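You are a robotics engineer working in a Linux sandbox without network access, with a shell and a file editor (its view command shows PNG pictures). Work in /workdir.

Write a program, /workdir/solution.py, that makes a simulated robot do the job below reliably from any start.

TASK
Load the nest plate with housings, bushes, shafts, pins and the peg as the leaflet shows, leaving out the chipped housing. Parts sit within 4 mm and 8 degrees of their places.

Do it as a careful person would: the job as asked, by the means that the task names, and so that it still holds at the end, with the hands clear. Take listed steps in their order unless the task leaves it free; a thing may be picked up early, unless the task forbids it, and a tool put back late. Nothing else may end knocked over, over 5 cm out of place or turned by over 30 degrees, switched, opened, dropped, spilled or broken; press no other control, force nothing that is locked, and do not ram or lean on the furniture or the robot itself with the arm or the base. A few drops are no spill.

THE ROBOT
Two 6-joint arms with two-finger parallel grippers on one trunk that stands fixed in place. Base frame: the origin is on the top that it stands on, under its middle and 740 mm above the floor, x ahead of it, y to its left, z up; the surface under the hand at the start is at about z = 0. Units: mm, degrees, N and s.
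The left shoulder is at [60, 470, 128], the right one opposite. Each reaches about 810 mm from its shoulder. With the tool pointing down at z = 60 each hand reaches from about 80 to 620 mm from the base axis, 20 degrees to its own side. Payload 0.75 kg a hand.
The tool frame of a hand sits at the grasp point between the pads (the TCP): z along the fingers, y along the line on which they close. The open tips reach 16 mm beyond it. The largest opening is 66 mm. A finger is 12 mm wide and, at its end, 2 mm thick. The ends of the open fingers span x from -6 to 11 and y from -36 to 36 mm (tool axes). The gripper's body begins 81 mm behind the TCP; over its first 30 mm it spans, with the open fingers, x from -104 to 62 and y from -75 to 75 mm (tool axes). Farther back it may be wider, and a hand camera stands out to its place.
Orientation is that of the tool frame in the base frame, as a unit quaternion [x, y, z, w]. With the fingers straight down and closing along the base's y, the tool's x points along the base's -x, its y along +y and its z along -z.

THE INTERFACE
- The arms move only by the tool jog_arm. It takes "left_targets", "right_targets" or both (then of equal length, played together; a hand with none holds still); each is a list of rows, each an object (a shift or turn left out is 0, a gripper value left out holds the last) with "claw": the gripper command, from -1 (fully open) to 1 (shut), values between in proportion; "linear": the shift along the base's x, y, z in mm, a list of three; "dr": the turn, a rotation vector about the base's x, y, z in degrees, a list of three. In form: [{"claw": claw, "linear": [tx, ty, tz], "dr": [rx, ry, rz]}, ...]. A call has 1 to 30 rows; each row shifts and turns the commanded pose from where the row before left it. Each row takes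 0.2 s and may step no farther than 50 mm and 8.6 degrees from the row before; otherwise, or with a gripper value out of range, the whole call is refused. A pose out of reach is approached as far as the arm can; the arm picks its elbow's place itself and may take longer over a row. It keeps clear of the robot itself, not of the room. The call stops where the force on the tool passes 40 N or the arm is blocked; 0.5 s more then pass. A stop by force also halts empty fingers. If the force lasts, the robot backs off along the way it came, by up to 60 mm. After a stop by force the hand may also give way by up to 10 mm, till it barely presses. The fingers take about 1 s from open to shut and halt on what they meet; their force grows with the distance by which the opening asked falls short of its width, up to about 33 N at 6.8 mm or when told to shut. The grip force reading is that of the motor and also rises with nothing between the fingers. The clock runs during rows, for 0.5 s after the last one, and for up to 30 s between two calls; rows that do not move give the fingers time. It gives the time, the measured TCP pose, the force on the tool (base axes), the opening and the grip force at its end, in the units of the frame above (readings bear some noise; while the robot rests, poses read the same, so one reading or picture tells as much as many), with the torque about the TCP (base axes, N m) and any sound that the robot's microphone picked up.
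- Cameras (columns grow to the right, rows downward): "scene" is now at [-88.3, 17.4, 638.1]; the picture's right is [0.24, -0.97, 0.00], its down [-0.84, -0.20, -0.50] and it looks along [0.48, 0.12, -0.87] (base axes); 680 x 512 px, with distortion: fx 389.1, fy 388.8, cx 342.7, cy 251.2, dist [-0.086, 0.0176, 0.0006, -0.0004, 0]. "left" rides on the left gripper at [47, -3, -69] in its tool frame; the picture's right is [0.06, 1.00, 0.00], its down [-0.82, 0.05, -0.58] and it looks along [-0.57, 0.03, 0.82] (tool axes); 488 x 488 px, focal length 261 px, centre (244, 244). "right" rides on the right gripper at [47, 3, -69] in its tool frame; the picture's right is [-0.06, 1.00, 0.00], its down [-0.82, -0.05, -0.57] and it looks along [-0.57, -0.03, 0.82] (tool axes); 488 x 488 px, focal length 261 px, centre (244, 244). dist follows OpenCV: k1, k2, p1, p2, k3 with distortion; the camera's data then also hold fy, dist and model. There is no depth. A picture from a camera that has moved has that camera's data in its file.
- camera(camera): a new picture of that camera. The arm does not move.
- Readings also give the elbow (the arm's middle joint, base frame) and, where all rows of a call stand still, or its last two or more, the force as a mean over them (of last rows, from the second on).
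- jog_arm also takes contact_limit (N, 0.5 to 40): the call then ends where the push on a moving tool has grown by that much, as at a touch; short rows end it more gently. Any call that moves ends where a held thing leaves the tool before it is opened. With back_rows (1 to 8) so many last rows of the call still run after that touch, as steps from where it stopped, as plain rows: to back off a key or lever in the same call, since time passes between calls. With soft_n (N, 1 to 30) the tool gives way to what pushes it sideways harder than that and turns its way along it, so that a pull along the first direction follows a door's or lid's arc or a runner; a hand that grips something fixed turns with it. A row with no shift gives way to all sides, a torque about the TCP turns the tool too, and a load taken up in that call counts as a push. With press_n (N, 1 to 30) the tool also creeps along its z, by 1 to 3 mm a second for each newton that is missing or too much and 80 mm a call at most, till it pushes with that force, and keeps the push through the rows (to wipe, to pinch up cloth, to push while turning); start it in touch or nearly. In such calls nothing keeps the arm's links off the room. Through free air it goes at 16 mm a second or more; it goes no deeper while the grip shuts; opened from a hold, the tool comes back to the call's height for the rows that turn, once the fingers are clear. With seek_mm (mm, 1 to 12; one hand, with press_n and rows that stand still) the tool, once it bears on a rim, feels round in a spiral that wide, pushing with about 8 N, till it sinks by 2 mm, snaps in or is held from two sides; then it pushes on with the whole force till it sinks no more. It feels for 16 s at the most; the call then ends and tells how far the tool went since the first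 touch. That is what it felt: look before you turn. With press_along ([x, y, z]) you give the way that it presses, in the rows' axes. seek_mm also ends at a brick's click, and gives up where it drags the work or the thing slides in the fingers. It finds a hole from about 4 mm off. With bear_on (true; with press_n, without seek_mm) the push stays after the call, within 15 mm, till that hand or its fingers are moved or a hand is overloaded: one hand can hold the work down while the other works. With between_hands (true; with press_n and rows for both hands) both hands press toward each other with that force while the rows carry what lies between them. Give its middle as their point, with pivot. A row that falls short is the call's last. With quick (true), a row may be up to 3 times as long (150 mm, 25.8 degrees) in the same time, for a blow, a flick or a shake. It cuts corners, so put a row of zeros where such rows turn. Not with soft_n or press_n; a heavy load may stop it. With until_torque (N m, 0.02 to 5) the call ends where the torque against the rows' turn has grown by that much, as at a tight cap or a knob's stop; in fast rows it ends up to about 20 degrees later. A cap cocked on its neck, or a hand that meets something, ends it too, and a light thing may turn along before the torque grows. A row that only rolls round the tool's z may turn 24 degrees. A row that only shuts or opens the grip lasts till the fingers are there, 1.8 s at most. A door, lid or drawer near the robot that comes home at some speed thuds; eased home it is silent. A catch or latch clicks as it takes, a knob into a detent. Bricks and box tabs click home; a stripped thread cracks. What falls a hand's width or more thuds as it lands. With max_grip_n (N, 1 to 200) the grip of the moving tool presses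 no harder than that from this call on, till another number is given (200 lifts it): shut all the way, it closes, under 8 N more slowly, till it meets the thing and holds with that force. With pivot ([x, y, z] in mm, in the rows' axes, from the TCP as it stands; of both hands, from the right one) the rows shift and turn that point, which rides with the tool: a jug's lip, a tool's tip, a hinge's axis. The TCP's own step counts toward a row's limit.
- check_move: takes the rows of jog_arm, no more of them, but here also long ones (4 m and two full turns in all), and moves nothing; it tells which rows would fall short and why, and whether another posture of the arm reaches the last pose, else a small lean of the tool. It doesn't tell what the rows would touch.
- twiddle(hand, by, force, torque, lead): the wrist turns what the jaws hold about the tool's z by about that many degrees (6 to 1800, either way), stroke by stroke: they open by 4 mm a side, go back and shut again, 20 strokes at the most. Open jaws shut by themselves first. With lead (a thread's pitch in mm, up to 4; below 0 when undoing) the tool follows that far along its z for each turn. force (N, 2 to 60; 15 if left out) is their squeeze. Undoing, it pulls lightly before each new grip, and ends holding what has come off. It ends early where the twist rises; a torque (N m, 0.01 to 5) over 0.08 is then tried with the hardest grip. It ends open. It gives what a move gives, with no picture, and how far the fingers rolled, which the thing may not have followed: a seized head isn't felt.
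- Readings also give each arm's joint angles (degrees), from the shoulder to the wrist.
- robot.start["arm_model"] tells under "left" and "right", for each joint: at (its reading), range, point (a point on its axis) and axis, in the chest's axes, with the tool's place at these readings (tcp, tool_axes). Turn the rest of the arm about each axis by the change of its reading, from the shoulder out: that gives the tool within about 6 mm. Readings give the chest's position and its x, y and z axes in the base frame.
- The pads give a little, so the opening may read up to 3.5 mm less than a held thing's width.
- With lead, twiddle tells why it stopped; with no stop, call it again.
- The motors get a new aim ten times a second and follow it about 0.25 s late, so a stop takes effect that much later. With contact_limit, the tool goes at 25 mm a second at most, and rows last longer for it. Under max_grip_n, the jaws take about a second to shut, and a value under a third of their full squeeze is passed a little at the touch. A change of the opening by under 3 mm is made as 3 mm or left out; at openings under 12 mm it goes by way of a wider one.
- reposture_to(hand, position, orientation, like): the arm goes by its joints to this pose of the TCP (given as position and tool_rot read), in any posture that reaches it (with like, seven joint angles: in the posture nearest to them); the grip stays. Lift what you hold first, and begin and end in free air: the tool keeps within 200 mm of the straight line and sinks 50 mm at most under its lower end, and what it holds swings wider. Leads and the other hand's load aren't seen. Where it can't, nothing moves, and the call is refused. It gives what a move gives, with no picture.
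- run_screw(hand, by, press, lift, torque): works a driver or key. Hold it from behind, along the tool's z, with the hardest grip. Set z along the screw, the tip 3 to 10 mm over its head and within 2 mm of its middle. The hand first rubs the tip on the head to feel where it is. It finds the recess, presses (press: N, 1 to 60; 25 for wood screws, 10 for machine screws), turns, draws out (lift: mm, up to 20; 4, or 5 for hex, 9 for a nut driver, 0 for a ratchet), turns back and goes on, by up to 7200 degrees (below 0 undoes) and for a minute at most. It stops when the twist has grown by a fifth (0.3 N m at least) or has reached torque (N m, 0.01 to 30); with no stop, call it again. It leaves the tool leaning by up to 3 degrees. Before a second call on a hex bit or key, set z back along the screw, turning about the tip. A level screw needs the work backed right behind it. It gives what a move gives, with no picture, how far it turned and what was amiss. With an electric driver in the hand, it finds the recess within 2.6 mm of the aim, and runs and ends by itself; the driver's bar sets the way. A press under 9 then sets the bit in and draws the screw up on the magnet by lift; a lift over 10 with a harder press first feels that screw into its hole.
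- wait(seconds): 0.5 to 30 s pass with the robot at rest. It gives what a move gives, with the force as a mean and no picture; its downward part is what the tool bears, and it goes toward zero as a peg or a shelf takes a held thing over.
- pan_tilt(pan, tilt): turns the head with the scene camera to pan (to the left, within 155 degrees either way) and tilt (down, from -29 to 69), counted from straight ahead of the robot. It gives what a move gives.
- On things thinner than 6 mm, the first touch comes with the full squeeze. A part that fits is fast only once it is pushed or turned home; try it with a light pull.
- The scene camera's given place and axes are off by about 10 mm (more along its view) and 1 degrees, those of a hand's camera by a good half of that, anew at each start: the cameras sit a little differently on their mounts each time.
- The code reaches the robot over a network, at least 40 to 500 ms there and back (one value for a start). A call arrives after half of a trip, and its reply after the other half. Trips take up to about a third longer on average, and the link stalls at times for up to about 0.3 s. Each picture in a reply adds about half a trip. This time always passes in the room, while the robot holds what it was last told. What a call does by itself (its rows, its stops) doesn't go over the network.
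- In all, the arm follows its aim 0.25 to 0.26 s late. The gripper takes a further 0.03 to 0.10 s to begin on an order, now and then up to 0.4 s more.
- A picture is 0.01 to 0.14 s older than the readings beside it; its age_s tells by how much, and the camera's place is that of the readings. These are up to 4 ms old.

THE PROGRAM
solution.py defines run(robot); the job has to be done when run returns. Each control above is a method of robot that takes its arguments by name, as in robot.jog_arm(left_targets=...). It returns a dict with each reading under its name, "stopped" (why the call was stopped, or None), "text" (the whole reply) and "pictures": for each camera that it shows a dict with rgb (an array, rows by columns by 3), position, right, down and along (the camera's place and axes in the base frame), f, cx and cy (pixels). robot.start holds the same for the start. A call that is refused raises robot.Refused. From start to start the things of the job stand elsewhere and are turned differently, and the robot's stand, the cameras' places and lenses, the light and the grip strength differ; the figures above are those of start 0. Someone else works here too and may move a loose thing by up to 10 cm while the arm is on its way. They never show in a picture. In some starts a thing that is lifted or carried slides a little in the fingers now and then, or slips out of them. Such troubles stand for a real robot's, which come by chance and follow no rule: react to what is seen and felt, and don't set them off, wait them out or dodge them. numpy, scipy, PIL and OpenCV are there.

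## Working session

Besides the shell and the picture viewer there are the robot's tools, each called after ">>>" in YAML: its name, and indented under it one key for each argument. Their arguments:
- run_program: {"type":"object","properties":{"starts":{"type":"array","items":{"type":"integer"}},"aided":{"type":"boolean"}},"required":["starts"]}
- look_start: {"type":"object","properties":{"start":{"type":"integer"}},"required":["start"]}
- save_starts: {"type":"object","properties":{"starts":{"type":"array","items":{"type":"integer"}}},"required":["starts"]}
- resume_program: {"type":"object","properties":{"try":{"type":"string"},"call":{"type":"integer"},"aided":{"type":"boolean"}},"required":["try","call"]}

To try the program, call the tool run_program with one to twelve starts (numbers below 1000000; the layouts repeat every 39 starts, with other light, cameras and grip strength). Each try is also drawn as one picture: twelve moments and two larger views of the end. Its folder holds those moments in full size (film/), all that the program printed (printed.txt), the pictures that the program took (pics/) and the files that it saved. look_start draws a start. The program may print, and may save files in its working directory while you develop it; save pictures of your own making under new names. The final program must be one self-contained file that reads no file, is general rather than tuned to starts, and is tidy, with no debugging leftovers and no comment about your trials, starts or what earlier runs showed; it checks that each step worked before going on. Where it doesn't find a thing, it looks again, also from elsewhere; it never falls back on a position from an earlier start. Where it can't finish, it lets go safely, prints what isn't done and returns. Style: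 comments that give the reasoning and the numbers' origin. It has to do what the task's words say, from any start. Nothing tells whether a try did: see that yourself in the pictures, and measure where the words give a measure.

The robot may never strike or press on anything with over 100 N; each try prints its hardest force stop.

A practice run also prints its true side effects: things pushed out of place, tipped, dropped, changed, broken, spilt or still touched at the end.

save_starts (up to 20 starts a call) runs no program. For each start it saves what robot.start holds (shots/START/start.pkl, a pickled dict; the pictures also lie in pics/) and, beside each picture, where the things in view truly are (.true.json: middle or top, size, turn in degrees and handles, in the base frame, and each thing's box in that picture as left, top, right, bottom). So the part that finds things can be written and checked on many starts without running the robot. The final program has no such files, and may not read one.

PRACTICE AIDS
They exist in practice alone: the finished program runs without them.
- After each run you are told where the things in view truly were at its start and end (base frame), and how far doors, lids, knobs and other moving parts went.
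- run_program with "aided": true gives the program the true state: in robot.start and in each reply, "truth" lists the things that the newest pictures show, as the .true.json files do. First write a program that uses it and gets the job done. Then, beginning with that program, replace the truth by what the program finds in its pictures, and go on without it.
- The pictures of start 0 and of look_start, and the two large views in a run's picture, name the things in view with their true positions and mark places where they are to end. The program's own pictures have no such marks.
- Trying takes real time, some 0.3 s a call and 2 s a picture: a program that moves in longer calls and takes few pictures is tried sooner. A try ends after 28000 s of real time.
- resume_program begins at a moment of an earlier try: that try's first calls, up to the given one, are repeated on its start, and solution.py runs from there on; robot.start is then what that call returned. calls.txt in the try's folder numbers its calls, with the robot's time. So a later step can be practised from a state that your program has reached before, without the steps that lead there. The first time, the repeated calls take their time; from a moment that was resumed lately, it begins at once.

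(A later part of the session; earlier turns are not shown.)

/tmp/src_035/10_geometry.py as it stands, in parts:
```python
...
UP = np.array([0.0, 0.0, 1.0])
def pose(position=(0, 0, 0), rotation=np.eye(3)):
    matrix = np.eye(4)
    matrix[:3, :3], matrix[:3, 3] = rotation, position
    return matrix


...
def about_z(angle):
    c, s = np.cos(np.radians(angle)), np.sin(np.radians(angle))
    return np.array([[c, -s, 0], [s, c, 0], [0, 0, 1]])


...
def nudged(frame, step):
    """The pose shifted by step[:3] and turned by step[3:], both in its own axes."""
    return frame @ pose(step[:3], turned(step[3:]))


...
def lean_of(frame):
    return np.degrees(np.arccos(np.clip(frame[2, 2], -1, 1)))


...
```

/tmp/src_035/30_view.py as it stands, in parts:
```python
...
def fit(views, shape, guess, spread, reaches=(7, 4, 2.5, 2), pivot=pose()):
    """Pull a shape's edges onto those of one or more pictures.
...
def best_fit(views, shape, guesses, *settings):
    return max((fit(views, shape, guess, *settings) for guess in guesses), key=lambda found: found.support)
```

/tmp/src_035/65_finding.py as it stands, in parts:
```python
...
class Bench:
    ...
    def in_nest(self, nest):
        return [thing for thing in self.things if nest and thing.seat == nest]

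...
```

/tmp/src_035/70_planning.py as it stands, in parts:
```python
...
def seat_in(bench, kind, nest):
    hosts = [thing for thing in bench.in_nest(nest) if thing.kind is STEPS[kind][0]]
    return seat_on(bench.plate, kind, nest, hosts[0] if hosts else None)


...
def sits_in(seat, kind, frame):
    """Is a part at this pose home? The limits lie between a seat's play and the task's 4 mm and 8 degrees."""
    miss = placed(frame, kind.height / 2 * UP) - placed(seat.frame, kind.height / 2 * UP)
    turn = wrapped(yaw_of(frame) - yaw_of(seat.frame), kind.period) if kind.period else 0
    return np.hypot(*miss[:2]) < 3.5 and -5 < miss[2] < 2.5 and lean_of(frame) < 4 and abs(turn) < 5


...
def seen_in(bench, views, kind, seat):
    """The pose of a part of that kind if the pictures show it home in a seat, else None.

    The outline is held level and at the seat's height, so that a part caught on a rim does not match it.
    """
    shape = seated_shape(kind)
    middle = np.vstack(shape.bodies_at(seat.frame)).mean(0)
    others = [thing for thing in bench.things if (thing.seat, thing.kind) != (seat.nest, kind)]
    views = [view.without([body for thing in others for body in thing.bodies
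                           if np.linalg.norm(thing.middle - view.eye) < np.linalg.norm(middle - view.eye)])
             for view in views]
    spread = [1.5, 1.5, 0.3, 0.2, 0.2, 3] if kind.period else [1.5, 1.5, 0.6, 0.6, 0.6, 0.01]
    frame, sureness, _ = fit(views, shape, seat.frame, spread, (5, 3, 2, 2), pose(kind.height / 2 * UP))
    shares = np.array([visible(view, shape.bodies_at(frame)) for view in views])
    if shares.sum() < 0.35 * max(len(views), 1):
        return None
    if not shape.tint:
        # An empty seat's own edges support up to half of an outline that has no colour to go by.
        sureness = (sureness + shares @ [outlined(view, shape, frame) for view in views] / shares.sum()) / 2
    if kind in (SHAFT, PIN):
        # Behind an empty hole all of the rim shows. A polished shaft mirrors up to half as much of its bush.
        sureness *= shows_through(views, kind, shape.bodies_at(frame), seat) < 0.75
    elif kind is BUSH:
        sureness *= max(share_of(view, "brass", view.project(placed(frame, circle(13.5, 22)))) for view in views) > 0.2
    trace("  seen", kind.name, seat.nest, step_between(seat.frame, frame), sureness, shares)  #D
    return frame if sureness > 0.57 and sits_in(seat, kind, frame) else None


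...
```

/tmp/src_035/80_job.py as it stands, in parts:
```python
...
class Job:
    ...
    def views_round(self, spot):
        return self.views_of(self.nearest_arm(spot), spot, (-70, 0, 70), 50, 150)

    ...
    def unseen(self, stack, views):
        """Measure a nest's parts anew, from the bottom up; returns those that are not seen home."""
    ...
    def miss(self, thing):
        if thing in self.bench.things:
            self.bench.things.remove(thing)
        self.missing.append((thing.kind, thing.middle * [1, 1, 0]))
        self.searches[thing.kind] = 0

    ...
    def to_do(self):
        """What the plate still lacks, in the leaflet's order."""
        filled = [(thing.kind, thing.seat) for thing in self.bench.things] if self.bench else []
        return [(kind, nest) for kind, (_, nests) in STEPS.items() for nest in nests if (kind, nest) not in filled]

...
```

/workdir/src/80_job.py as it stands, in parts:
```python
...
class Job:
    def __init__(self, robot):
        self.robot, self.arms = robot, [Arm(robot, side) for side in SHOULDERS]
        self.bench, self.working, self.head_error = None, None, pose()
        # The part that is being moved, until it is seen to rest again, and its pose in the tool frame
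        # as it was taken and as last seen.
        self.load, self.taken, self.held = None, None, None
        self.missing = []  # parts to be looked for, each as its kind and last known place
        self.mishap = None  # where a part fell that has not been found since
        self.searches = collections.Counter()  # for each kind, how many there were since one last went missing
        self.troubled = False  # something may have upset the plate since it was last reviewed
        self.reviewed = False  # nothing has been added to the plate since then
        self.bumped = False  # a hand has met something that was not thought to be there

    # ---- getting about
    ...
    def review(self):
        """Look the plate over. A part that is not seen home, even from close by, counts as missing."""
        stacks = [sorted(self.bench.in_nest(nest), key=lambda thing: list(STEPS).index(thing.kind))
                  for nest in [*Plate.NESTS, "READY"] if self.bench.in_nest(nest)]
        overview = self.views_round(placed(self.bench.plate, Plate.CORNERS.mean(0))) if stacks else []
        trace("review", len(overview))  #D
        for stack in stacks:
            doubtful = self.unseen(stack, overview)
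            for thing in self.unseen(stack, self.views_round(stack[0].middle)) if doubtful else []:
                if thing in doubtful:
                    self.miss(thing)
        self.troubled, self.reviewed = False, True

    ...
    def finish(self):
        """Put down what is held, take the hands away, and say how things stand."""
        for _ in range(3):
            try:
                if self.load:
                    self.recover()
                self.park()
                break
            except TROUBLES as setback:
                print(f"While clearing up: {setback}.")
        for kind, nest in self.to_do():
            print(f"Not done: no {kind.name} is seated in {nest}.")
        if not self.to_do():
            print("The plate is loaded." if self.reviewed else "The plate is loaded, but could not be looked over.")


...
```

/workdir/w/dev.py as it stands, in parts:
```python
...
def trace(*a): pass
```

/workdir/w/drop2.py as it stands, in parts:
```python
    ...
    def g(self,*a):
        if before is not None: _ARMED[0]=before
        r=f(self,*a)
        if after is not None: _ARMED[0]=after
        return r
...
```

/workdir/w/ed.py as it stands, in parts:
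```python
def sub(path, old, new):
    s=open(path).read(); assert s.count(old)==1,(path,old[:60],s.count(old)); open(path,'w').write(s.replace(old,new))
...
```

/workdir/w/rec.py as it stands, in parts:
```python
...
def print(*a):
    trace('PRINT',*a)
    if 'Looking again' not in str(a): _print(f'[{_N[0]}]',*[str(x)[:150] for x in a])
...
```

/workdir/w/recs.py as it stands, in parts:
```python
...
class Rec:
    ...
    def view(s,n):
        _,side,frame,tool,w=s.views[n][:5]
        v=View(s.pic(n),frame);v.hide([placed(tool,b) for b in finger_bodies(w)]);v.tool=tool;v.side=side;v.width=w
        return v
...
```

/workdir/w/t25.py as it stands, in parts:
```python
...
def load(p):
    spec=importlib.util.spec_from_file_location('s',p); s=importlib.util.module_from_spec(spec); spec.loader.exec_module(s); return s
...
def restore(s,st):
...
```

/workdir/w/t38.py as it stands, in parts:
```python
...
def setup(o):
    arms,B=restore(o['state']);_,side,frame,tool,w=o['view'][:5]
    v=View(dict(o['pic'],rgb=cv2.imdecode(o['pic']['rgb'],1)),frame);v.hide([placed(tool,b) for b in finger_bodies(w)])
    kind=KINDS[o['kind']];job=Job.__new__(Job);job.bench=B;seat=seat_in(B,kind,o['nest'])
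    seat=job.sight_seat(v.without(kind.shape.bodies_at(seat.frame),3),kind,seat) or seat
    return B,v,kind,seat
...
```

```bash
cd /workdir; cat w/t38.py w/recs.py w/state.py w/rec.py w/ed.py w/sm.py w/craft2.py w/drop2.py; python3 - <<'E'
import pickle
exec(open('/workdir/w/recs.py').read())
D=pickle.load(open('/tmp/t37.pkl','rb'))
for o in D:
    if o['truth']['tilt']>0: print(o['run'],o['n'],o['kind'],o['nest'],o['plunge'],o['seen'],o['sure'],o['truth']['tilt'],o['truth']['centre'])
E
```

```text
exec(open('/workdir/w/recs.py').read())
from multiprocessing import Pool
D=pickle.load(open('/tmp/t37.pkl','rb'))
def setup(o):
    arms,B=restore(o['state']);_,side,frame,tool,w=o['view'][:5]
    v=View(dict(o['pic'],rgb=cv2.imdecode(o['pic']['rgb'],1)),frame);v.hide([placed(tool,b) for b in finger_bodies(w)])
    kind=KINDS[o['kind']];job=Job.__new__(Job);job.bench=B;seat=seat_in(B,kind,o['nest'])
    seat=job.sight_seat(v.without(kind.shape.bodies_at(seat.frame),3),kind,seat) or seat
    return B,v,kind,seat
def one(i):
    o=D[i];B,v,kind,seat=setup(o);out=[]
    mid=np.vstack(kind.shape.bodies_at(seat.frame)).mean(0)
    v=v.without([b for t in B.things if t.seat for b in t.bodies if np.linalg.norm(t.middle-v.eye)<np.linalg.norm(mid-v.eye)])
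    level=fit([v],seated_shape(kind),seat.frame,[1.5,1.5,.3,.2,.2,3],(5,3,2,2),pose(kind.height/2*UP))
    for shape,spread in ((kind.shape,[3,3,2,5,5,3]),(kind.shape,[3,3,.5,5,5,3]),(seated_shape(kind),[3,3,2,5,5,3])):
        f=fit([v],shape,level.frame,spread,(4,3,2,2),pose(kind.height/2*UP))
        out.append((lean_of(f.frame),f.support,*step_between(seat.frame,f.frame)))
    return level.support,out
if __name__=='__main__':
    R=Pool(2).map(one,range(len(D)),8);pickle.dump(R,open('/tmp/t38.pkl','wb'))
    T=np.array([o['truth']['tilt']>0 for o in D]);A=np.array([r[1] for r in R]);L=np.array([r[0] for r in R])
    np.set_printoptions(precision=2,suppress=True,linewidth=150)
    for k in range(3):
        print('level lean',np.percentile(A[~T,k,0],[50,90,97,99,100]),'z',np.percentile(A[~T,k,4],[0,1,50,90,97,99,100]));print(A[T,k])
    print(L[T],np.percentile(L[~T],[0,1,3,10,50]))
exec(open('/workdir/w/dev.py').read())
class Rec:
    def __init__(s,name):
        s.dir=glob.glob(f'/workdir/runs/{name}*')[0]
        s.start,s.log,views=pickle.load(open(s.dir+'/rec.pkl','rb'))[:3]
        s.views={v[0]:v for v in views}
    def pic(s,n):
        p=list(s.log[n-1][2]['pictures'].values())[0]
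        return dict(p,rgb=cv2.imdecode(p['rgb'],1))
    def view(s,n):
        _,side,frame,tool,w=s.views[n][:5]
        v=View(s.pic(n),frame);v.hide([placed(tool,b) for b in finger_bodies(w)]);v.tool=tool;v.side=side;v.width=w
        return v
def crop(v,centre,half=60,size=400,raw=False):
    u=v.project(np.array(centre,float)); 
    M=np.array([[size/2/half,0,size/2-u[0]*size/2/half],[0,size/2/half,size/2-u[1]*size/2/half]])
    if v.rgb.shape[0]==v.rgb.shape[1]: M=np.array([[-1,0,size],[0,-1,size]])@np.vstack([M,[0,0,1]])
    im=cv2.warpAffine(np.clip(v.rgb[...,::-1]*1.2,0,255).astype(np.uint8),M,(size,size),flags=cv2.INTER_CUBIC)
    return im,M
def overlay(im,M,v,shape,frame,col=(0,0,255)):
    P,N,K=shape.edges(v,frame); uv=v.project(placed(frame,P)); ok=v.shows(uv)
    for u,o in zip(uv@M[:,:2].T+M[:,2],ok): cv2.circle(im,tuple(u.round().astype(int).tolist()),1,col if o else (255,255,0),-1)
    return im
KINDS={k.name:k for k in (GREEN,BLUE,BUSH,SHAFT,PIN,PEG,RACK,STAND)}
def restore(s):
    arms=[Arm(FakeRobot,side) for side in SHOULDERS]
    for a,d in zip(arms,s['arms']): vars(a).update(d)
    B=Bench(s['plate'],s['leaflet'],Obstacle(*s['wall']))
    for d in s['things']:
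        t=Thing(KINDS[d['kind']],d['frame'],1,1);vars(t).update(d,kind=t.kind);B.things.append(t)
    return arms,B
# python3 w/state.py extra.py|- RUN:CALL ...: solution.py that goes on from those states (for resume_program)
import sys,pickle,glob,os,base64
out={}
for a in sys.argv[2:]:
    r,n=a.split(':');n=int(n)
    d=glob.glob(f'/workdir/runs/{r}*')[0]
    S=pickle.load(open(d+'/states.pkl','rb'));assert n in S,sorted(S)
    calls=[l.split() for l in open(d+'/calls.txt') if l.split() and l.split()[0].isdigit()]
    out[float([c for c in calls if int(c[0])==n][0][1])]=(n,S[n])
os.system('cd /workdir && python3 build.py w/rec.py')
extra=open(sys.argv[1]).read() if sys.argv[1]!='-' else ''
open('/workdir/solution.py','a').write(f'''
import base64
_S=pickle.loads(base64.b64decode({base64.b64encode(pickle.dumps(out))!r}))
def _su(job):
    t=job.robot.start.get("t");n,s=_S[min(_S,key=lambda k:abs(k-t)) if t else list(_S)[0]]
    _N[0]=n;_restore(job,s)
Job.set_up=_su
_note=Arm.note
def _n(self,r):
    if self.side+"_width" in r: _note(self,r)
    else: self.joints=np.zeros(6)
Arm.note=_n
'''+extra)
print(list(out))
import pickle, time, traceback
_N=[0];_LOG=[];_OUT=[]
_print=print
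def trace(*a):
    _OUT.append(' '.join([f'[{_N[0]}]']+[np.array2string(np.asarray(x),precision=1,suppress_small=True) if isinstance(x,np.ndarray) else (f'{x:.2f}' if isinstance(x,float) else str(x)) for x in a]))
def print(*a):
    trace('PRINT',*a)
    if 'Looking again' not in str(a): _print(f'[{_N[0]}]',*[str(x)[:150] for x in a])
class _Rec:
    def __init__(s,r): s.r=r;s.start=r.start;s.Refused=r.Refused
    def __getattr__(s,n):
        def call(**k):
            _N[0]+=1;r=getattr(s.r,n)(**k);d=dict(r)
            if d.get('pictures'): d['pictures']={c:dict(p,rgb=cv2.imencode('.png',p['rgb'])[1]) for c,p in d['pictures'].items()}
            _LOG.append((n,k,d))
            if r.get('stopped') or 'out of reach' in r['text'] or 'sound' in r['text']: trace('!!',n,r.get('stopped'),[l[:150] for l in r['text'].split('\n') if 'reach' in l or 'sound' in l])
            return r
        return call
_run=run
_look=Arm.look;_VIEWS=[]
def _l(self):
    v=_look(self);_VIEWS.append((_N[0],self.side,v.frame,self.tool,self.width,self.errors));v.n=_N[0];return v
Arm.look=_l
_STATES={};_JOB=[]
_KINDS={k.name:k for k in (GREEN,BLUE,BUSH,SHAFT,PIN,PEG,RACK,STAND)}
def _snap(job):
    b=job.bench
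    return copy.deepcopy(dict(arms=[{k:v for k,v in vars(a).items() if k!='robot'} for a in job.arms],working=job.working and job.working.side,head_error=job.head_error,
        plate=b.plate,leaflet=b.leaflet,wall=tuple(b.wall),things=[dict(vars(t),kind=t.kind.name) for t in b.things],
        load=job.load and dict(vars(job.load),kind=job.load.kind.name),hold=(job.taken,job.held,job.mishap),
        mirages=[(t.kind.name,t.frame) for t in b.mirages],flags=([(k.name,s) for k,s in job.missing],{k.name:n for k,n in job.searches.items()},job.troubled,job.reviewed)))
def _restore(job,s):
    for a,d in zip(job.arms,s['arms']): vars(a).update(d)
    job.working={a.side:a for a in job.arms}.get(s['working']);job.head_error=s['head_error']
    job.bench=Bench(s['plate'],s['leaflet'],Obstacle(*s['wall']))
    def mk(d):
        t=Thing(_KINDS[d['kind']],d['frame'],1,1);vars(t).update(d,kind=t.kind);return t
    job.bench.things=[mk(d) for d in s['things']]
    if 'hold' in s: job.load=s['load'] and mk(s['load']);job.taken,job.held,job.mishap=s['hold']
    job.bench.mirages=[Thing(_KINDS[k],f,0,0) for k,f in s.get('mirages',[])]
    if 'flags' in s: m,k,job.troubled,job.reviewed=s['flags'];job.missing=[(_KINDS[a],b) for a,b in m];job.searches=collections.Counter({_KINDS[a]:(k[a] if isinstance(k,dict) else 1) for a in k})
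_init=Job.__init__
def _i(self,robot): _init(self,robot);_JOB[:]=[self]
Job.__init__=_i
def _wrap(name):
    f=getattr(Job,name)
    def g(self,*a):
        _STATES.setdefault(_N[0],_snap(self));return f(self,*a)
    setattr(Job,name,g)
_wrap('advance');_wrap('recover');_wrap('review')
_HUNTS=[]
_fa=getattr(Bench,'find_astray',None)
def _f(self,views,kind,spot):
    _HUNTS.append(dict(n=_N[0],views=[v.n for v in views],kind=kind.name,spot=spot,state=_snap(_JOB[0])))
    t=time.process_time();r=_fa(self,views,kind,spot)
    if r: trace('  found',r.middle,'lean',lean_of(r.frame),r.rating,'cpu',time.process_time()-t)
    return r
Bench.find_astray=_f
def run(robot):
    t0=time.time()
    try: _run(_Rec(robot))
    except Exception: _print(traceback.format_exc()[-700:]);trace(traceback.format_exc())
    trace('real',time.time()-t0,'cpu',time.process_time())
    open('trace.txt','w').write('\n'.join(_OUT)+'\n')
    pickle.dump(_HUNTS,open('hunts.pkl','wb'))
    pickle.dump(_STATES,open('states.pkl','wb'))
    pickle.dump((dict(robot.start),_LOG,_VIEWS),open('rec.pkl','wb'))
def sub(path, old, new):
    s=open(path).read(); assert s.count(old)==1,(path,old[:60],s.count(old)); open(path,'w').write(s.replace(old,new))
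def between(path, a, b, new):
    s=open(path).read(); i=s.index(a); j=s.index(b,i) if b else len(s); open(path,'w').write(s[:i]+new+s[j:])
G,A,V,S,R,C,F,P,J=['/workdir/src/'+n+'.py' for n in '10_geometry 20_arm 30_view 40_shapes 50_room 60_calibration 65_finding 70_planning 80_job'.split()]
# short story of a run's troubles
import sys,re,glob
for d in sorted(glob.glob(f'/workdir/runs/{sys.argv[1]}*')):
    print('==',d.split('/')[-1]);lo,hi=(int(sys.argv[2]),int(sys.argv[3])) if sys.argv[2:] else (None,None)
    last=None;hunts=0
    for l in open(d+'/trace.txt'):
        m=re.match(r'\[(\d+)\] +(.*)',l)
        if not m: continue
        n,t=int(m.group(1)),re.sub(r' +',' ',m.group(2)).replace('[ ','[').replace(' ]',']')
        if lo is not None:
            if lo<=n<=hi: print(n,t[:170])
            continue
        if t.startswith('found'):
            if float(t.split()[-3])<.2: hunts+=1;continue
            t=t[:t.index(' cpu')]
        if re.match(r'DROP|PRINT (Look|While)|found|righting|set down|!!|review',t):
            if hunts: print(f'  ({hunts} empty hunts)');hunts=0
            t=t.replace('PRINT Looking again: ','* ')[:130]
            if t!=last and 'injected' not in t: print(n,t)
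            last=t
    if hunts: print(f'  ({hunts} empty hunts)')

# dev only: stage upside-down housings at random places
_FLIPS={GREEN:1,BLUE:1}
_mo=Job.move_one
def _plan_flip(B,arms,t):
    plans=[NO_PLAN];obst=B.obstacles(t);points=gripper_points(opening_for(t.kind.width))
    spots=[s for s in _rng.uniform([60,-640,0],[600,640,0],(400,3)) if clearance(s[None],obst)>60]
    for arm,turn in itertools.product(arms,(0,180)):
        tool=hand_pose(placed(t.frame,t.kind.grip*UP)+2*UP,yaw_of(t.frame)+turn,-42)@pose(-PAD)
        if stance(arm,tool,0,points,obst,1.5)==np.inf: continue
        held=inverse(tool)@t.frame
        for s in [s for s in spots if apart(pose(s),pose(arm.shoulder))<600][:4]:
            for heading in SPINS:
                p=hand_pose((0,0,0),heading,52);body=np.vstack(t.kind.shape.bodies_at(p@held))
                p=shifted(p,s-np.r_[body[:,:2].mean(0),body[:,2].min()])
                plans.append(Plan(stance(arm,p,0,points,obst)+6*_rng.random(),arm,tool,p,t.kind.width))
    return min(plans,key=lambda p:p.cost)
def _m(self,things):
    kind=things[0].kind;B=self.bench
    ok=[t for t in things if t.whole and lean_of(t.frame)<5]
    if not _FLIPS.get(kind) or not ok or len(things)>2+(kind is GREEN): return _mo(self,things)
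    plan,t=min([(_plan_flip(B,self.arms,t),t) for t in ok],key=lambda p:p[0].cost)
    if not plan.arm: trace('DROP stage impossible',kind.name);return _mo(self,things)
    _FLIPS[kind]-=1
    trace('DROP stage',kind.name,t.middle,plan.place[:3,3])
    self.hover(plan);B.scan(plan.arm.look(),t.middle,130)
    self.pick(t,plan);self.set_down(plan)
def _m2(self,things):
    if things[0].kind is GREEN and _FLIPS[GREEN] and len(things)<=3 and not any(t.whole for t in things):
        t=min(things,key=lambda t:apart(t.frame,self.bench.plate))
        self.inspect(t,self.views_of(self.nearest_arm(t.middle),t.middle,[0],30,120)[0]);return
    return _m(self,things)
Job.move_one=_m2
# dev only: let parts go on purpose, to practise the recovery
_HAZ={'green housing':.004,'blue housing':.004,'bush':.012,'shaft':.004,'pin':.012,'peg':.01};_DROPS=[]
_rng=np.random.default_rng(int(time.time()*1e6)%2**31)
_play=Arm.play;_ARMED=[False]
def _p(self,rows):
    job=_JOB[0]
    if job.holds(self) and _ARMED[0] and any(rows):
        hits=[i for i in range(min(len(rows),26)) if _rng.random()<_HAZ[job.load.kind.name]*(job.load.kind.name not in _DROPS)]
        if hits:
            i=hits[0];c=1-2*min(self.width+9,66)/OPEN
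            part=[dict(r,claw=1) for r in rows[:i]]+[dict(r,claw=c) for r in rows[i:i+3]]
            self.note(self.robot.jog_arm(**{self.side+'_targets':part}))
            self.note(self.robot.jog_arm(**{self.side+'_targets':[{'claw':1},{'claw':1}]}))
            self.command,self.command_known=self.joints-self.lag(self.joints),False
            _DROPS.append(job.load.kind.name);trace('DROP',job.load.kind.name,(self.tool@job.held)[:3,3],self.width)
            raise Setback('injected drop')
    return _play(self,rows)
Arm.play=_p
def _arm(name,before,after):
    f=getattr(Job,name)
    def g(self,*a):
        if before is not None: _ARMED[0]=before
        r=f(self,*a)
        if after is not None: _ARMED[0]=after
        return r
    setattr(Job,name,g)
_arm('pick',False,True);_arm('descend',False,None)
020_start80 58 green housing A3 [-1.1, 2.2, 2.4] [-0.5, -0.6, 0.0, -0.0, -0.0, 1.8] 0.3 4 [318.0, 148.0, 26.0]
028_start301 112 green housing A3 [-0.6, -2.5, 3.9] [-4.2, 0.2, 0.2, 0.0, 0.1, 3.1] 0.66 4 [367.0, -114.0, 26.0]
030_start321 155 blue housing B1 [0.4, 0.5, 4.1] [-0.5, -2.1, 0.0, -0.0, -0.0, -1.3] 0.88 5 [233.0, 211.0, 28.0]
032_start331 130 blue housing B1 [2.1, -2.1, 3.4] [-2.4, -1.9, 0.0, -0.0, 0.0, 7.3] 0.74 5 [284.0, 260.0, 28.0]
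034_start341 81 green housing B2 [-0.8, 1.5, 2.5] [1.3, -0.0, 0.0, -0.0, -0.0, -0.5] 0.79 4 [283.0, 79.0, 26.0]
035_start348 109 green housing A3 [-0.4, 0.4, 1.9] [2.3, 0.3, 0.0, 0.0, -0.0, 0.2] 0.88 4 [367.0, 44.0, 26.0]
```

```bash
cd /workdir; python3 w/sm.py 020_start80 50 100 | head -50; python3 w/sm.py 028_start301 105 150| head -50; python3 w/sm.py 032_start331 125 170| head -50; python3 w/sm.py 030_start321;  python3 w/sm.py 034_start341
```

```text
== 020_start80
53 descend 3 [0.2 -0.6 2.9]
54 plunge [-1.1 2.2 2.4]
58 seat [-0.4 0.4 0.7] 1.00 61
58 seen green housing A3 [-0.5 -0.6 0. -0. -0. 1.8] 0.30 [1.]
58 PRINT Looking again: a green housing does not seem to sit in A3.
65 hunt green housing [319.2 141.9 0.] 3
65 seen green housing A3 [-1.4 -0.5 0.1 -0. -0. 1.7] 0.27 [1. 1. 1.]
65 seen green housing B2 [2.3 -2.4 -0. -0. 0. 0.] 0.05 [0.7 0.6 1.]
65 found [320.8 145.4 26.] lean 4.15 0.84 cpu 4.50
65 review 0
65 green housing left [320.8 146.1] -> B2
67 corners [np.True_, np.True_, np.True_, np.True_]
67 plan 8.75 [421. -51.3 40. -6.8 0.] [305.6 -54.7 38.2 -5.6 0.]
69 close look [0.2 0.2 0.1] 0.94
70 descend 1 [-0.1 -0.4 -0.8]
71 grasp miss [-0.4 -0.6 -0.8]
72 width 39.60
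76 held [-0.2 0.1 0.9 0.4 -0.4 0.1] 0.92 130
76 seat [0.3 0.5 0.2] 0.98 92
78 held [0.5 0.1 0.2 0.6 0.2 0.1] 0.98 131
78 seat [0.5 0.5 0.6] 0.97 91
80 held [0.6 0. -0.3 0.6 -1.4 0.1] 0.92 126
80 seat [0.6 0.9 0.4] 0.94 80
81 descend 1 [-0.3 0.2 -0.2]
82 plunge [0.7 -0.5 0.7]
86 seat [0.2 0.6 0.2] 0.97 150
86 seen green housing B2 [0.6 -0.2 -0. -0. 0. 0.3] 0.93 [1.]
86 green housing left [400.4 444.1] -> A3
88 corners [np.True_, np.True_, np.True_, np.False_]
88 PRINT Looking again: a chipped housing stays where it is.
91 leaflet [449.8 239.2] -2.26 0.76
== 028_start301
106 descend 3 [-0.4 -0.6 4.3]
107 plunge [0.2 -3. 4.3]
108 wiggled [-0.6 -2.5 3.9]
112 seat [-1.8 -2.2 -0.1] 0.88 34
112 seen green housing A3 [-4.2 0.2 0.2 0. 0.1 3.1] 0.66 [0.9]
112 PRINT Looking again: a green housing does not seem to sit in A3.
120 hunt green housing [362.2 -113.7 0.] 3
120 seen green housing A3 [-4.7 0.3 0.6 -0. 0.1 -0.5] 0.67 [1. 1. 1.]
120 found [363. -115.4 27.8] lean 6.91 0.85 cpu 4.14
126 review 3
126 seen green housing A1 [0.5 -0.2 -0. -0. -0. -0.4] 0.95 [0.1 1. 0.6]
126 seen green housing B2 [0.1 -1.3 0. 0. -0. 0.1] 0.79 [1. 0.7 1.]
126 green housing right [363.1 -116.6] -> A3
128 corners [np.True_, np.True_, np.True_, np.True_]
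128 plan 7.54 [471.2 49.5 41.7 -5.8 0.] [474.3 49.7 38.2 -5.2 0.]
130 close look [-1. -0.3 -0.] 0.70
131 descend 1 [-1. -0. 0.3]
132 grasp miss [-0.8 0.7 -0.]
133 width 40.00
137 held [0.7 -0.4 0.4 -0.3 -1.6 1.3] 0.79 125
137 seat [-0.2 1. 0.5] 1.00 49
139 held [1.4 -0.6 -0.3 -0.5 -0.7 0.8] 0.87 127
139 seat [-0.2 1. 0.7] 0.88 34
141 held [1.5 -0.7 -0. -0.2 0. 0.9] 0.80 128
141 seat [0.4 0.9 0.7] 0.89 37
145 descend 3 [2.2 1.3 1.8]
146 plunge [-0.4 1.1 2.]
150 seat [-0.3 1. 0.4] 1.00 61
150 seen green housing A3 [0.8 0.8 -0. -0. -0. 0.] 0.93 [1.]
150 blue housing left [118. 254.3] -> B1
== 032_start331
125 descend 3 [-0.2 0.4 2.2]
126 plunge [2.1 -2.1 3.4]
130 seat [0.1 -0.5 -0.1] 1.00 75
130 seen blue housing B1 [-2.4 -1.9 0. -0. 0. 7.3] 0.74 [1.]
130 PRINT Looking again: a blue housing does not seem to sit in B1.
137 hunt blue housing [285.7 261.1 0.] 3
137 seen blue housing A2 [-0.8 3.5 -0.1 -0. -0. 0.] 0.10 [0.1 1. 0.1]
137 seen blue housing B1 [-3. -2.4 0.6 -0. 0.1 7.1] 0.76 [1. 1. 1.]
137 found [285.8 261. 28.4] lean 4.63 0.91 cpu 5.25
143 review 3
143 seen green housing A1 [0.4 -0.6 -0.3 0.1 -0.1 1.2] 0.82 [0.7 1. 0.6]
143 seen green housing A3 [1.1 -0.1 0.4 -0. -0. 0.4] 0.93 [0.6 1. 0.6]
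143 seen green housing B2 [0.4 -0.1 -0.5 -0. 0.1 -0.1] 0.85 [0.9 1. 1.]
143 blue housing left [286.3 260.3] -> B3
145 plan 6.63 [311.1 -43.1 41.9 -24.4 0.] [444.1 -59.2 39.2 -15.1 0.]
147 close look [-0.3 0.7 0.] 0.97
148 descend 1 [1. 1. 0.3]
149 grasp miss [0. -0.4 -0.]
150 width 35.80
154 held [-0.9 0.2 2.3 0.7 -0.1 -0.4] 0.99 121
154 seat [0.5 0.7 0.2] 1.00 56
156 held [-1. 0.1 2.6 0.6 -0.1 -0.5] 1.00 120
156 seat [0.3 0.9 0.3] 1.00 37
158 held [-0.8 0.1 2.4 0.6 -0.1 -0.5] 0.98 120
158 seat [0.3 1.1 0.5] 1.00 30
159 descend 1 [0.1 0.1 -0.]
160 plunge [0. -0.3 2.7]
164 seat [0.5 0.7 0.2] 1.00 56
164 seen blue housing B3 [-0.8 -0.4 0. -0. -0. 0.2] 0.97 [1.]
164 blue housing left [455. 274.2] -> A2
166 plan 4.28 [444.4 -26.4 25. 7.6 0.] [430.4 -42.9 39.2 13.6 0.]
168 close look [0.1 -0.2 0.1] 0.95
169 descend 1 [-0.5 -0.1 0.7]
170 grasp miss [0. -0.5 0.6]
== 030_start321
57 * a chipped housing stays where it is.
62 * a green housing has gone from under the hand.
69 found [354.5 429.7 10.] lean 0.00 0.94
75 found [354. 430.4 10.] lean 0.00 0.89
82 review 3
166 DROP blue housing [277. 38.7 88.6] 0.00
174 found [386.4 50. 21.4] lean 19.17 0.83
180 found [385.6 49.6 21.4] lean 19.32 0.93
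186 review 3
186 righting blue housing 0.00 left [534.6 -51.9 35.2 51.6 10.7] [538.4 -47.4 26.1 2.4 30.]
203 set down [-1.1 -3.1 -0.6] 0.29 0.97
328 DROP shaft [268.9 -89.1 92.5] 0.00
336 found [226.7 -191.6 51.5] lean 0.33 0.87
342 found [228.6 -191.2 51.] lean 0.29 0.89
349 review 3
436 !! jog_arm stopped in row 7 (right hand): the held thing left the tool; the commanded pose is now the measured one []
436 * stopped in row 7 (right hand): the held thing left the tool.
444 found [356.3 -393.6 28.5] lean 0.00 0.73
451 review 3
538 * a peg may be standing on its head.
544 found [337.1 -141.3 17.] lean 0.00 1.00
573 review 3
== 034_start341
57 * a chipped housing stays where it is.
85 * a green housing has gone from under the hand.
92 found [52.7 194.8 10.] lean 0.00 0.94
98 found [53.4 194.7 10.] lean 0.00 0.95
104 review 3
191 set down [-0. -0.4 0.2] 0.57 0.99
317 DROP shaft [307.4 -232.4 90.8] 0.00
325 found [309.1 -235.3 33.] lean 0.00 0.85
331 review 3
400 * a shaft does not seem to sit in B2.
408 found [321.7 102.7 22.8] lean 91.07 0.71
414 review 3
420 righting shaft 2.74 left [440.1 -53.3 30.4 138.8 -38.9] [363.1 -74.3 47.5 -135.7 50.]
438 set down [1.5 -1.5 1.2] 0.25 0.93
570 set down [-0.6 -0. 0.2] 0.07 0.82
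602 review 3
```

```bash
cd /workdir; python3 - <<'E'
import pickle
exec(open('/workdir/w/recs.py').read())
D=pickle.load(open('/tmp/t37.pkl','rb'))
T=np.array([o['truth']['tilt']>0 for o in D]);P=np.array([o['plunge'] for o in D])
print(np.percentile(P[~T,2],[0,10,50,75,90,97,100]),np.percentile(np.hypot(*P[~T,:2].T),[0,10,50,75,90,97,100]))
S=np.array([o['seen'] for o in D]);print(np.percentile(np.abs(S[~T,:2]).max(1),[50,90,97,99,100]))
E
cat runs/030_start321*/printed.txt | head; ls runs/030_start321*; ls runs | tail -3; df -h /workdir /tmp | tail -2; nproc
```

```text
[-0.9  0.4  1.3  1.8  2.3  2.9  4. ] [0.1  0.28 0.7  0.95 1.35 1.84 2.89]
[0.8  1.3  1.7  1.91 2.3 ]
[580] The plate is loaded.
calls.txt
film
film.png
hunts.pkl
pics
printed.txt
rec.pkl
solution.py
states.pkl
trace.txt
035_start355
035_start356
035_start357
/dev/vda        252G   22G   60G  28% /
/dev/vda        252G   22G   60G  28% /
2
```

```bash
cd /workdir; python3 - <<'E'
exec(open('w/ed.py').read())
sub(P,'''    """Is a part at this pose home? The limits lie between a seat's play and the task's 4 mm and 8 degrees."""
''','''    """Is a part at this pose home? The limits lie between a seat's play and the task's 4 mm and 8 degrees.

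    A housing has to be more nearly level, since one on its pocket's rim leans by as little as 4 degrees.
    """
''')
sub(P,'''    return np.hypot(*miss[:2]) < 3.5 and -5 < miss[2] < 2.5 and lean_of(frame) < 4 and abs(turn) < 5
''','''    upright = lean_of(frame) < (2.5 if kind.period else 4)
    return np.hypot(*miss[:2]) < 3.5 and -5 < miss[2] < 2.5 and upright and abs(turn) < 5


def on_rim(seat):
    """The poses of a housing with one side of its flange on the pocket's rim: aside, raised and leaning back."""
    return [nudged(seat.frame, np.r_[2.5 * way + 2 * UP, 4.5 * np.cross(way, UP)])
            for way in (about_z(angle)[:, 0] for angle in range(0, 360, 90))]
''')
sub(P,'''    frame, sureness, _ = fit(views, shape, seat.frame, spread, (5, 3, 2, 2), pose(kind.height / 2 * UP))
''','''    settings = spread, (5, 3, 2, 2), pose(kind.height / 2 * UP)
    frame, sureness, _ = fit(views, shape, seat.frame, *settings)
''')
sub(P,'''    trace("  seen", kind.name''','''    elif kind.period and all(thing.seat != seat.nest for thing in others):
        # From above, a housing on the rim matches the level outline fairly well too, but a leaning one better.
        trace("  rim", best_fit(views, kind.shape, on_rim(seat), *settings).support - sureness)  #D
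        sureness *= best_fit(views, kind.shape, on_rim(seat), *settings).support < sureness + 0.03
    trace("  seen", kind.name''')
sub(J,'''        for stack in stacks:
            doubtful = self.unseen(stack, overview)
            for thing in self.unseen(stack, self.views_round(stack[0].middle)) if doubtful else []:
                if thing in doubtful:
                    self.miss(thing)
''','''        self.askew = []
        for stack in stacks:
            if lost := self.unseen(stack, overview):
                lost = [thing for thing in self.unseen(stack, self.views_round(stack[0].middle)) if thing in lost]
            if stack[-1] in lost:
                for thing in lost:
                    self.miss(thing)
            else:
                self.askew += lost  # lifting these would upset what stands in them
''')
sub(J,'''        self.bumped = False  # a hand has met something that was not thought to be there
''','''        self.askew = []  # parts that were then not seen home, though what they hold was
        self.bumped = False  # a hand has met something that was not thought to be there
''')
sub(J,'''        if not self.to_do():
            print("The plate is loaded."''','''        for thing in self.askew:
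            print(f"Not done: the {thing.kind.name} in {thing.seat} does not seem to sit right.")
        if not self.to_do() and not self.askew:
            print("The plate is loaded."''')
E
sed -n '/^def seen_in/,/^def opening_for/p' src/70_planning.py; cat w/dev.py; grep -n "review" -A14 runs/035_start348/trace.txt | grep -E "review|seen" | head -80
```

```text
def seen_in(bench, views, kind, seat):
    """The pose of a part of that kind if the pictures show it home in a seat, else None.

    The outline is held level and at the seat's height, so that a part caught on a rim does not match it.
    """
    shape = seated_shape(kind)
    middle = np.vstack(shape.bodies_at(seat.frame)).mean(0)
    others = [thing for thing in bench.things if (thing.seat, thing.kind) != (seat.nest, kind)]
    views = [view.without([body for thing in others for body in thing.bodies
                           if np.linalg.norm(thing.middle - view.eye) < np.linalg.norm(middle - view.eye)])
             for view in views]
    spread = [1.5, 1.5, 0.3, 0.2, 0.2, 3] if kind.period else [1.5, 1.5, 0.6, 0.6, 0.6, 0.01]
    settings = spread, (5, 3, 2, 2), pose(kind.height / 2 * UP)
    frame, sureness, _ = fit(views, shape, seat.frame, *settings)
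    shares = np.array([visible(view, shape.bodies_at(frame)) for view in views])
    if shares.sum() < 0.35 * max(len(views), 1):
        return None
    if not shape.tint:
        # An empty seat's own edges support up to half of an outline that has no colour to go by.
        sureness = (sureness + shares @ [outlined(view, shape, frame) for view in views] / shares.sum()) / 2
    if kind in (SHAFT, PIN):
        # Behind an empty hole all of the rim shows. A polished shaft mirrors up to half as much of its bush.
        sureness *= shows_through(views, kind, shape.bodies_at(frame), seat) < 0.75
    elif kind is BUSH:
        sureness *= max(share_of(view, "brass", view.project(placed(frame, circle(13.5, 22)))) for view in views) > 0.2
    elif kind.period and all(thing.seat != seat.nest for thing in others):
        # From above, a housing on the rim matches the level outline fairly well too, but a leaning one better.
        trace("  rim", best_fit(views, kind.shape, on_rim(seat), *settings).support - sureness)  #D
        sureness *= best_fit(views, kind.shape, on_rim(seat), *settings).support < sureness + 0.03
    trace("  seen", kind.name, seat.nest, step_between(seat.frame, frame), sureness, shares)  #D
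    return frame if sureness > 0.57 and sits_in(seat, kind, frame) else None


def opening_for(width):
import sys,pickle,glob
src=''.join(open(p).read() for p in sorted(glob.glob('/workdir/src/*.py')))
exec(compile(src,'src','exec'))
np.set_printoptions(precision=2,suppress=True,linewidth=200)
def draw(view,shape,frame,sc=3,pad=25,im=None):
    P,N,K=shape.edges(view,frame); uv=view.project(placed(frame,P)); ok=view.shows(uv)
    lo=np.clip(uv.min(0)-pad,0,None).astype(int); hi=np.minimum(uv.max(0)+pad,view.rgb.shape[1::-1]).astype(int)
    im=np.clip(view.rgb[lo[1]:hi[1],lo[0]:hi[0],::-1],0,255).astype(np.uint8)
    if im.size==0: return np.zeros((10,10,3),np.uint8)
    if sc>20: sc=sc/max(im.shape[:2])
    im=cv2.resize(im,None,fx=sc,fy=sc,interpolation=cv2.INTER_CUBIC)
    for u,o in zip((uv-lo+.5)*sc-.5,ok): cv2.circle(im,tuple(u.round().astype(int).tolist()),1,(0,0,255) if o else (255,255,0),-1)
    return im[::-1,::-1].copy() if view.rgb.shape[0]==view.rgb.shape[1] else im
def tile(ims,cols,out='/workdir/w/a.jpg',labels=None):
    H=max(i.shape[0] for i in ims);W=max(i.shape[1] for i in ims)
    ims=[cv2.copyMakeBorder(i,0,H-i.shape[0],0,W-i.shape[1],0) for i in ims]
    if labels:
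        for i,l in zip(ims,labels): cv2.putText(i,str(l),(3,14),0,.45,(0,255,255),1)
    while len(ims)%cols: ims.append(ims[0]*0)
    cv2.imwrite(out,np.vstack([np.hstack(ims[i:i+cols]) for i in range(0,len(ims),cols)]),[1,92])
class FakeRobot:
    start=pickle.load(open('/workdir/shots/0/start.pkl','rb'))
def hand_view(D,h):
    side,tag,q,w,p,truth=h;a=Arm(FakeRobot,side);a.errors=D['errors'][side];a.joints=q
    v=View(p,a.camera_at(q,a.errors));v.hide([placed(a.tool,b) for b in finger_bodies(w)]);v.tool=a.tool;return v
def truth_kind(t):
    n=t['name']
    if 'housing' in n: return GREEN if t['size'][2]<21.5 else BLUE
    return {'flanged bush':BUSH,'steel shaft':SHAFT,'thick pin':PIN,'ready peg':PEG,'pin stand':RACK,'peg stand':STAND}.get(n)
def truth_frame(t): return standing(*t['centre'][:2],t['foot_top_z'][0],t['yaw'])
def datasets(pat='00[89]'): 
    for f in sorted(glob.glob(f'/workdir/runs/{pat}*/data.pkl')): yield f.split('/')[3],pickle.load(open(f,'rb'))
def trace(*a): pass
85:[165] review 3
86-[165]   seen green housing A1 [ 0.8 -0.1 -0.6  0.1 -0.1 -0.4] 0.91 [0.6 1.  0.6]
87-[165]   seen green housing A3 [ 1.8 -0.1  0.2 -0.  -0.1  1.1] 0.78 [0.7 1.  0.7]
88-[165]   seen blue housing B1 [ 0.3 -0.4 -0.6  0.  -0.  -0.2] 0.79 [1.  0.8 0.5]
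89-[165]   seen green housing B2 [-0.6 -0.1 -0.5 -0.   0.  -0.3] 0.85 [0.9 1.  1. ]
168:[310] review 3
169-[310]   seen green housing A1 [ 1.3 -1.5 -0.3  0.   0.  -0. ] 0.81 [0.4 0.5 0.3]
170-[310]   seen bush A1 [ 0.   0.3 -0.4 -0.8 -0.1  0. ] 0.89 [0.6 1.  0.6]
171-[310]   seen blue housing A2 [-0.7 -0.1 -0.1  0.1 -0.1  0.5] 0.90 [1.  0.9 1. ]
172-[310]   seen green housing A3 [ 1.5  0.   0.3 -0.  -0.1  1. ] 0.76 [0.7 1.  0.7]
173-[310]   seen blue housing B1 [-0.  -0.1 -0.4 -0.1  0.1 -0.3] 0.80 [1.  0.8 0.5]
174-[310]   seen green housing B2 [-0.9 -0.2 -0.6 -0.   0.  -0.2] 0.90 [0.9 1.  1. ]
175-[310]   seen blue housing B3 [-0.7 -1.3 -0.4 -0.1 -0.   0.1] 0.88 [1.  0.7 1. ]
248:[446] review 3
249-[446]   seen green housing A1 [ 1.9 -1.2 -0.9 -0.   0.   0.5] 0.86 [0.4 0.6 0.3]
250-[446]   seen bush A1 [ 0.2 -0.2 -1.2 -0.5 -0.7 -0. ] 0.92 [0.6 1.  0.6]
251-[446]   seen blue housing A2 [-0.4 -0.1 -0.3  0.1  0.  -0.4] 0.87 [1.  0.9 1. ]
252-[446]   seen green housing A3 [ 4.3  0.4  0.5  0.  -0.   0.6] 0.79 [0.3 0.5 0.4]
253-[446]   seen bush A3 [-2.1 -0.4  0.8 -0.3 -1.1  0. ] 0.94 [0.7 1.  0.8]
254-[452]   seen green housing A3 [ 4.6  1.2  0.5  0.  -0.1  0.3] 0.72 [0.5 0.5 0.5]
255-[452]   seen bush A3 [-2.3  0.2  0.9 -0.3 -1.  -0. ] 0.97 [1. 1. 1.]
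256-[452]   seen blue housing B1 [ 0.4 -0.3 -0.4 -0.1  0.1 -0.1] 0.80 [1.  0.8 0.5]
257-[452]   seen green housing B2 [-0.3  0.2 -0.3 -0.  -0.  -0.4] 0.98 [0.4 0.6 0.6]
258-[452]   seen bush B2 [-0.6  0.2 -1.5  0.4  0.6 -0. ] 0.90 [1. 1. 1.]
259-[452]   seen blue housing B3 [-0.2 -1.  -0.4  0.  -0.1  0.3] 0.89 [1.  0.7 1. ]
261-[458]   seen green housing A3 [ 4.5  1.2  0.7  0.  -0.1  0.1] 0.77 [0.5 0.5 0.5]
383:[662] review 3
384-[662]   seen green housing A1 [ 1.7 -0.9 -1.  -0.1  0.   0.4] 0.84 [0.4 0.5 0.3]
385-[662]   seen shaft A1 [-2.1  1.8 -0.7  1.8  1.3  0. ] 0.82 [0.6 1.  0.6]
386-[662]   seen blue housing A2 [-0.6  0.2 -0.2 -0.  -0.  -0. ] 0.79 [0.6 0.5 0.5]
387-[662]   seen pin A2 [ 0.7 -0.2 -1.5  0.6 -0.7  0. ] 0.69 [1. 1. 1.]
388-[662]   seen green housing A3 [ 5.1 -1.   0.2 -0.  -0.1  0.5] 0.77 [0.3 0.5 0.4]
389-[662]   seen shaft A3 [ 1.3 -1.6 -0.5 -0.2 -0.5  0. ] 0.88 [0.9 1.  1. ]
390-[668]   seen green housing A3 [ 5.6 -0.6  0.7  0.  -0.1  1.2] 0.81 [0.6 0.5 0.5]
391-[668]   seen shaft A3 [ 1.6 -1.3 -0.8  0.2 -1.   0. ] 0.00 [1. 1. 1.]
392-[668]   seen blue housing B1 [ 0.5 -0.1 -0.  -0.1  0.1  0.1] 0.77 [1.  0.8 0.5]
393-[668]   seen green housing B2 [ 0.2 -0.2  0.2 -0.  -0.1 -0.4] 0.82 [0.4 0.6 0.5]
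394-[668]   seen shaft B2 [ 1.5  0.3 -1.9  1.1 -1.5 -0. ] 0.81 [1. 1. 1.]
395-[668]   seen blue housing B3 [-0.9 -1.1 -0.9  0.1  0.2  0.7] 0.86 [0.5 0.4 0.6]
396-[668]   seen pin B3 [-0.7  0.4 -1.9  0.3  0.5  0. ] 0.71 [1.  0.6 1. ]
542:[1030] review 3
543-[1030]   seen green housing A1 [ 1.7 -1.2 -1.5 -0.1 -0.   0.3] 0.94 [0.4 0.6 0.3]
544-[1030]   seen shaft A1 [-2.2  1.9 -0.8  1.5  1.2 -0. ] 0.79 [0.4 1.  0.7]
545-[1030]   seen blue housing A2 [-1.1 -0.3 -0.5 -0.1  0.  -0.2] 0.82 [0.6 0.5 0.5]
546-[1030]   seen pin A2 [ 0.6 -0.  -1.9  0.3 -0.2  0. ] 0.67 [1. 1. 1.]
547-[1030]   seen shaft A3 [-0.7  0.3 -0.4  0.3  0.  -0. ] 0.13 [0.7 1.  0.6]
548-[1036]   seen shaft A3 [ 1.1 -1.1 -0.7 -0.5  0.  -0. ] 0.15 [1. 1. 1.]
549-[1036]   seen blue housing B1 [ 0.4 -0.  -0.3 -0.1  0.1 -0.1] 0.78 [1.  0.9 0.4]
550-[1036]   seen green housing B2 [ 0.1 -0.2 -0.2 -0.  -0.   0.1] 0.99 [0.4 0.6 0.6]
551-[1036]   seen shaft B2 [ 1.   0.7 -1.6  1.3 -0.8  0. ] 0.78 [1. 1. 1.]
552-[1036]   seen blue housing B3 [-0.9 -1.2 -1.4  0.1  0.2  0.2] 1.00 [0.5 0.4 0.6]
553-[1036]   seen pin B3 [-0.1  0.8 -1.8  0.8  0.5 -0. ] 0.70 [1.  0.7 1. ]
555-[1042]   seen shaft A3 [ 1.6 -1.1 -1.1 -0.2  0.2 -0. ] 0.22 [1. 1. 1.]
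```

```bash
cd /workdir; cat > w/t41.py <<'E'
exec(open('/workdir/w/t38.py').read().split('def one')[0])
import re,os
L=[]
def trace(*a): L.append(a)
def one(i):
    o=D[i];B,v,kind,seat=setup(o);L.clear()
    r=seen_in(B,[v],kind,seat);g=[a[1] for a in L if a[0]=='  rim']
    return r is not None,g[0] if g else np.nan
def rev(d):
    out=[]
    try: R=Rec(os.path.basename(d));S=pickle.load(open(d+'/states.pkl','rb'))
    except Exception: return out
    if R.dir!=d: return out
    lines=open(d+'/trace.txt').read().split('\n')
    if int(re.match(r'\[(\d+)',lines[0]).group(1))>60: return out
    for l in lines:
        m=re.match(r'\[(\d+)\] review (\d)',l)
        if m and int(m.group(2)):
            n=int(m.group(1));ns=sorted(k for k in R.views if k<=n)[-int(m.group(2)):];s=S[max(k for k in S if k<ns[0])]
            arms,B=restore(s);views=[R.view(k) for k in ns]
            for t in B.things:
                if t.seat and t.kind.period and len(B.in_nest(t.seat))==1:
                    L.clear();r=seen_in(B,views,t.kind,seat_in(B,t.kind,t.seat));g=[a[1] for a in L if a[0]=='  rim']
                    out.append((os.path.basename(d),n,t.seat,r is not None,g[0] if g else np.nan))
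    return out
if __name__=='__main__':
    A=np.array(Pool(2).map(one,range(len(D)),8));T=np.array([o['truth']['tilt']>0 for o in D])
    print('tilted',A[T]);print('level refused',(A[~T,0]==0).sum(),'of',(~T).sum(),np.sort(A[~T,1])[-15:])
    O=sum(Pool(2).map(rev,sorted(glob.glob('/workdir/runs/03[0-5]_start*'))),[])
    print(len(O),np.nanpercentile([o[4] for o in O],[50,90,97,99,100]))
    for o in O:
        if not o[3] or o[4]>0: print(o)
E
time python3 w/t41.py
```

```text
tilted [[0.   0.13]
 [0.   0.11]
 [0.   0.09]
 [0.   0.11]
 [0.   0.12]
 [0.   0.05]]
level refused 12 of 444 [0.02 0.02 0.03 0.03 0.04 0.04 0.04 0.06 0.07 0.08 0.08 0.13 0.15  nan  nan]multiprocessing.pool.RemoteTraceback: 
"""
Traceback (most recent call last):
  File "/workdir/w/t41.py", line 20, in rev
    arms,B=restore(s);views=[R.view(k) for k in ns]
                             ~~~~~~^^^
  File "<string>", line 12, in view
  File "<string>", line 8, in pic
IndexError: list index out of range
"""

The above exception was the direct cause of the following exception:

Traceback (most recent call last):
  File "/workdir/w/t41.py", line 29, in <module>
    O=sum(Pool(2).map(rev,sorted(glob.glob('/workdir/runs/03[0-5]_start*'))),[])
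          ~~~~~~~~~~~^^^^^^^^^^^^^^^^^^^^^^^^^^^^^^^^^^^^^^^^^^^^^^^^^^^^^^^
IndexError: list index out of range

real	1m1.095s
user	1m52.768s
sys	0m3.590s
```

```bash
cd /workdir; python3 - <<'E'
s=open('w/t41.py').read()
s=s.replace("            arms,B=restore(s);views=[R.view(k) for k in ns]\n","            try: arms,B=restore(s);views=[R.view(k) for k in ns]\n            except IndexError: return out\n")
s=s.replace("    A=np.array(Pool","    if 0: A=np.array(Pool").replace("    print('tilted'","    if 0: print('tilted'")
open('w/t41.py','w').write(s)
E
time python3 w/t41.py
```

```text
386 [-0.05  0.01  0.06  0.1   0.22]
('030_start313', 385, 'A2', True, 0.006623411732900819)
('030_start313', 554, 'A2', True, 0.0018174808613757865)
('030_start315', 294, 'A2', True, 0.0168432414008578)
('030_start316', 424, 'A2', True, 0.0054526042858232815)
('030_start317', 342, 'A1', False, nan)
('030_start317', 342, 'A2', False, 0.04298793175197679)
('030_start317', 535, 'A2', True, 0.003786627010354704)
('030_start320', 288, 'B1', True, 0.008502232909653018)
('030_start320', 384, 'A2', True, 0.004347474420673736)
('030_start321', 186, 'B1', False, 0.15769529731830545)
('030_start321', 349, 'B1', False, 0.21655284552845533)
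('030_start321', 349, 'A2', False, 0.052099763406940114)
('030_start321', 451, 'B1', False, 0.14073803676909802)
('030_start403', 274, 'A2', True, 0.004156327543424321)
('030_start406', 230, 'A2', True, 0.02969739619985934)
('030_start406', 517, 'A2', True, 0.00694315004659829)
('032_start323', 271, 'B2', True, 0.028067226890756358)
('032_start323', 271, 'A2', True, 0.008731074363685587)
('032_start323', 518, 'A2', True, 0.021824741132408065)
('032_start324', 276, 'B1', False, 0.08012093726379432)
('032_start324', 468, 'B1', False, 0.09177066377283416)
('032_start326', 266, 'B1', True, 0.028000000000000025)
('032_start326', 326, 'B1', True, 0.008913703594867317)
('032_start326', 483, 'B1', False, 0.058064516129032295)
('032_start327', 176, 'B3', True, 0.008894596651445985)
('032_start327', 232, 'B3', False, 0.04360380116959062)
('032_start327', 396, 'A2', True, 0.003271069800697135)
('032_start328', 233, 'B1', True, 0.026732875314604443)
('032_start328', 327, 'A2', True, 0.0033795201081445736)
('032_start328', 438, 'B3', False, 0.05474410580793565)
('032_start332', 402, 'B1', True, 0.018052553748151512)
('032_start332', 596, 'B1', True, 0.0059430999028314835)
('032_start333', 295, 'A2', True, 0.011151058608685704)
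('034_start334', 281, 'A2', False, 0.07843693821553599)
('034_start335', 179, 'B2', True, 0.01639664449848144)
('034_start337', 329, 'B1', False, 0.08602339181286545)
('034_start339', 105, 'A1', False, 0.049819819819819866)
('034_start341', 104, 'B2', False, 0.08786764297381078)
('034_start341', 331, 'B1', False, 0.036725918147953784)
('034_start341', 331, 'A2', False, 0.0641741071428571)
('034_start341', 414, 'A2', True, 0.004062838569880878)
('034_start345', 301, 'A2', False, 0.05124530432327967)
('034_start345', 301, 'B1', True, 0.00855334259688123)
('035_start348', 165, 'A3', False, 0.11203920895550856)
('035_start348', 310, 'A3', False, 0.056151711378353286)
('035_start348', 662, 'B1', True, 0.002605788077942983)
('035_start349', 464, 'B3', False, 0.012564432989690719)
('035_start349', 464, 'B1', False, 0.03349581302337201)
('035_start352', 335, 'B2', True, 0.009615384615384581)
('035_start352', 335, 'B3', True, 0.00648622981956315)
('035_start352', 427, 'A2', True, 0.016750521536384788)
('035_start353', 371, 'B1', True, 0.009740259740259716)
('035_start355', 326, 'B1', True, 0.005533579270189715)
real	0m37.452s
user	1m10.473s
sys	0m1.176s
```

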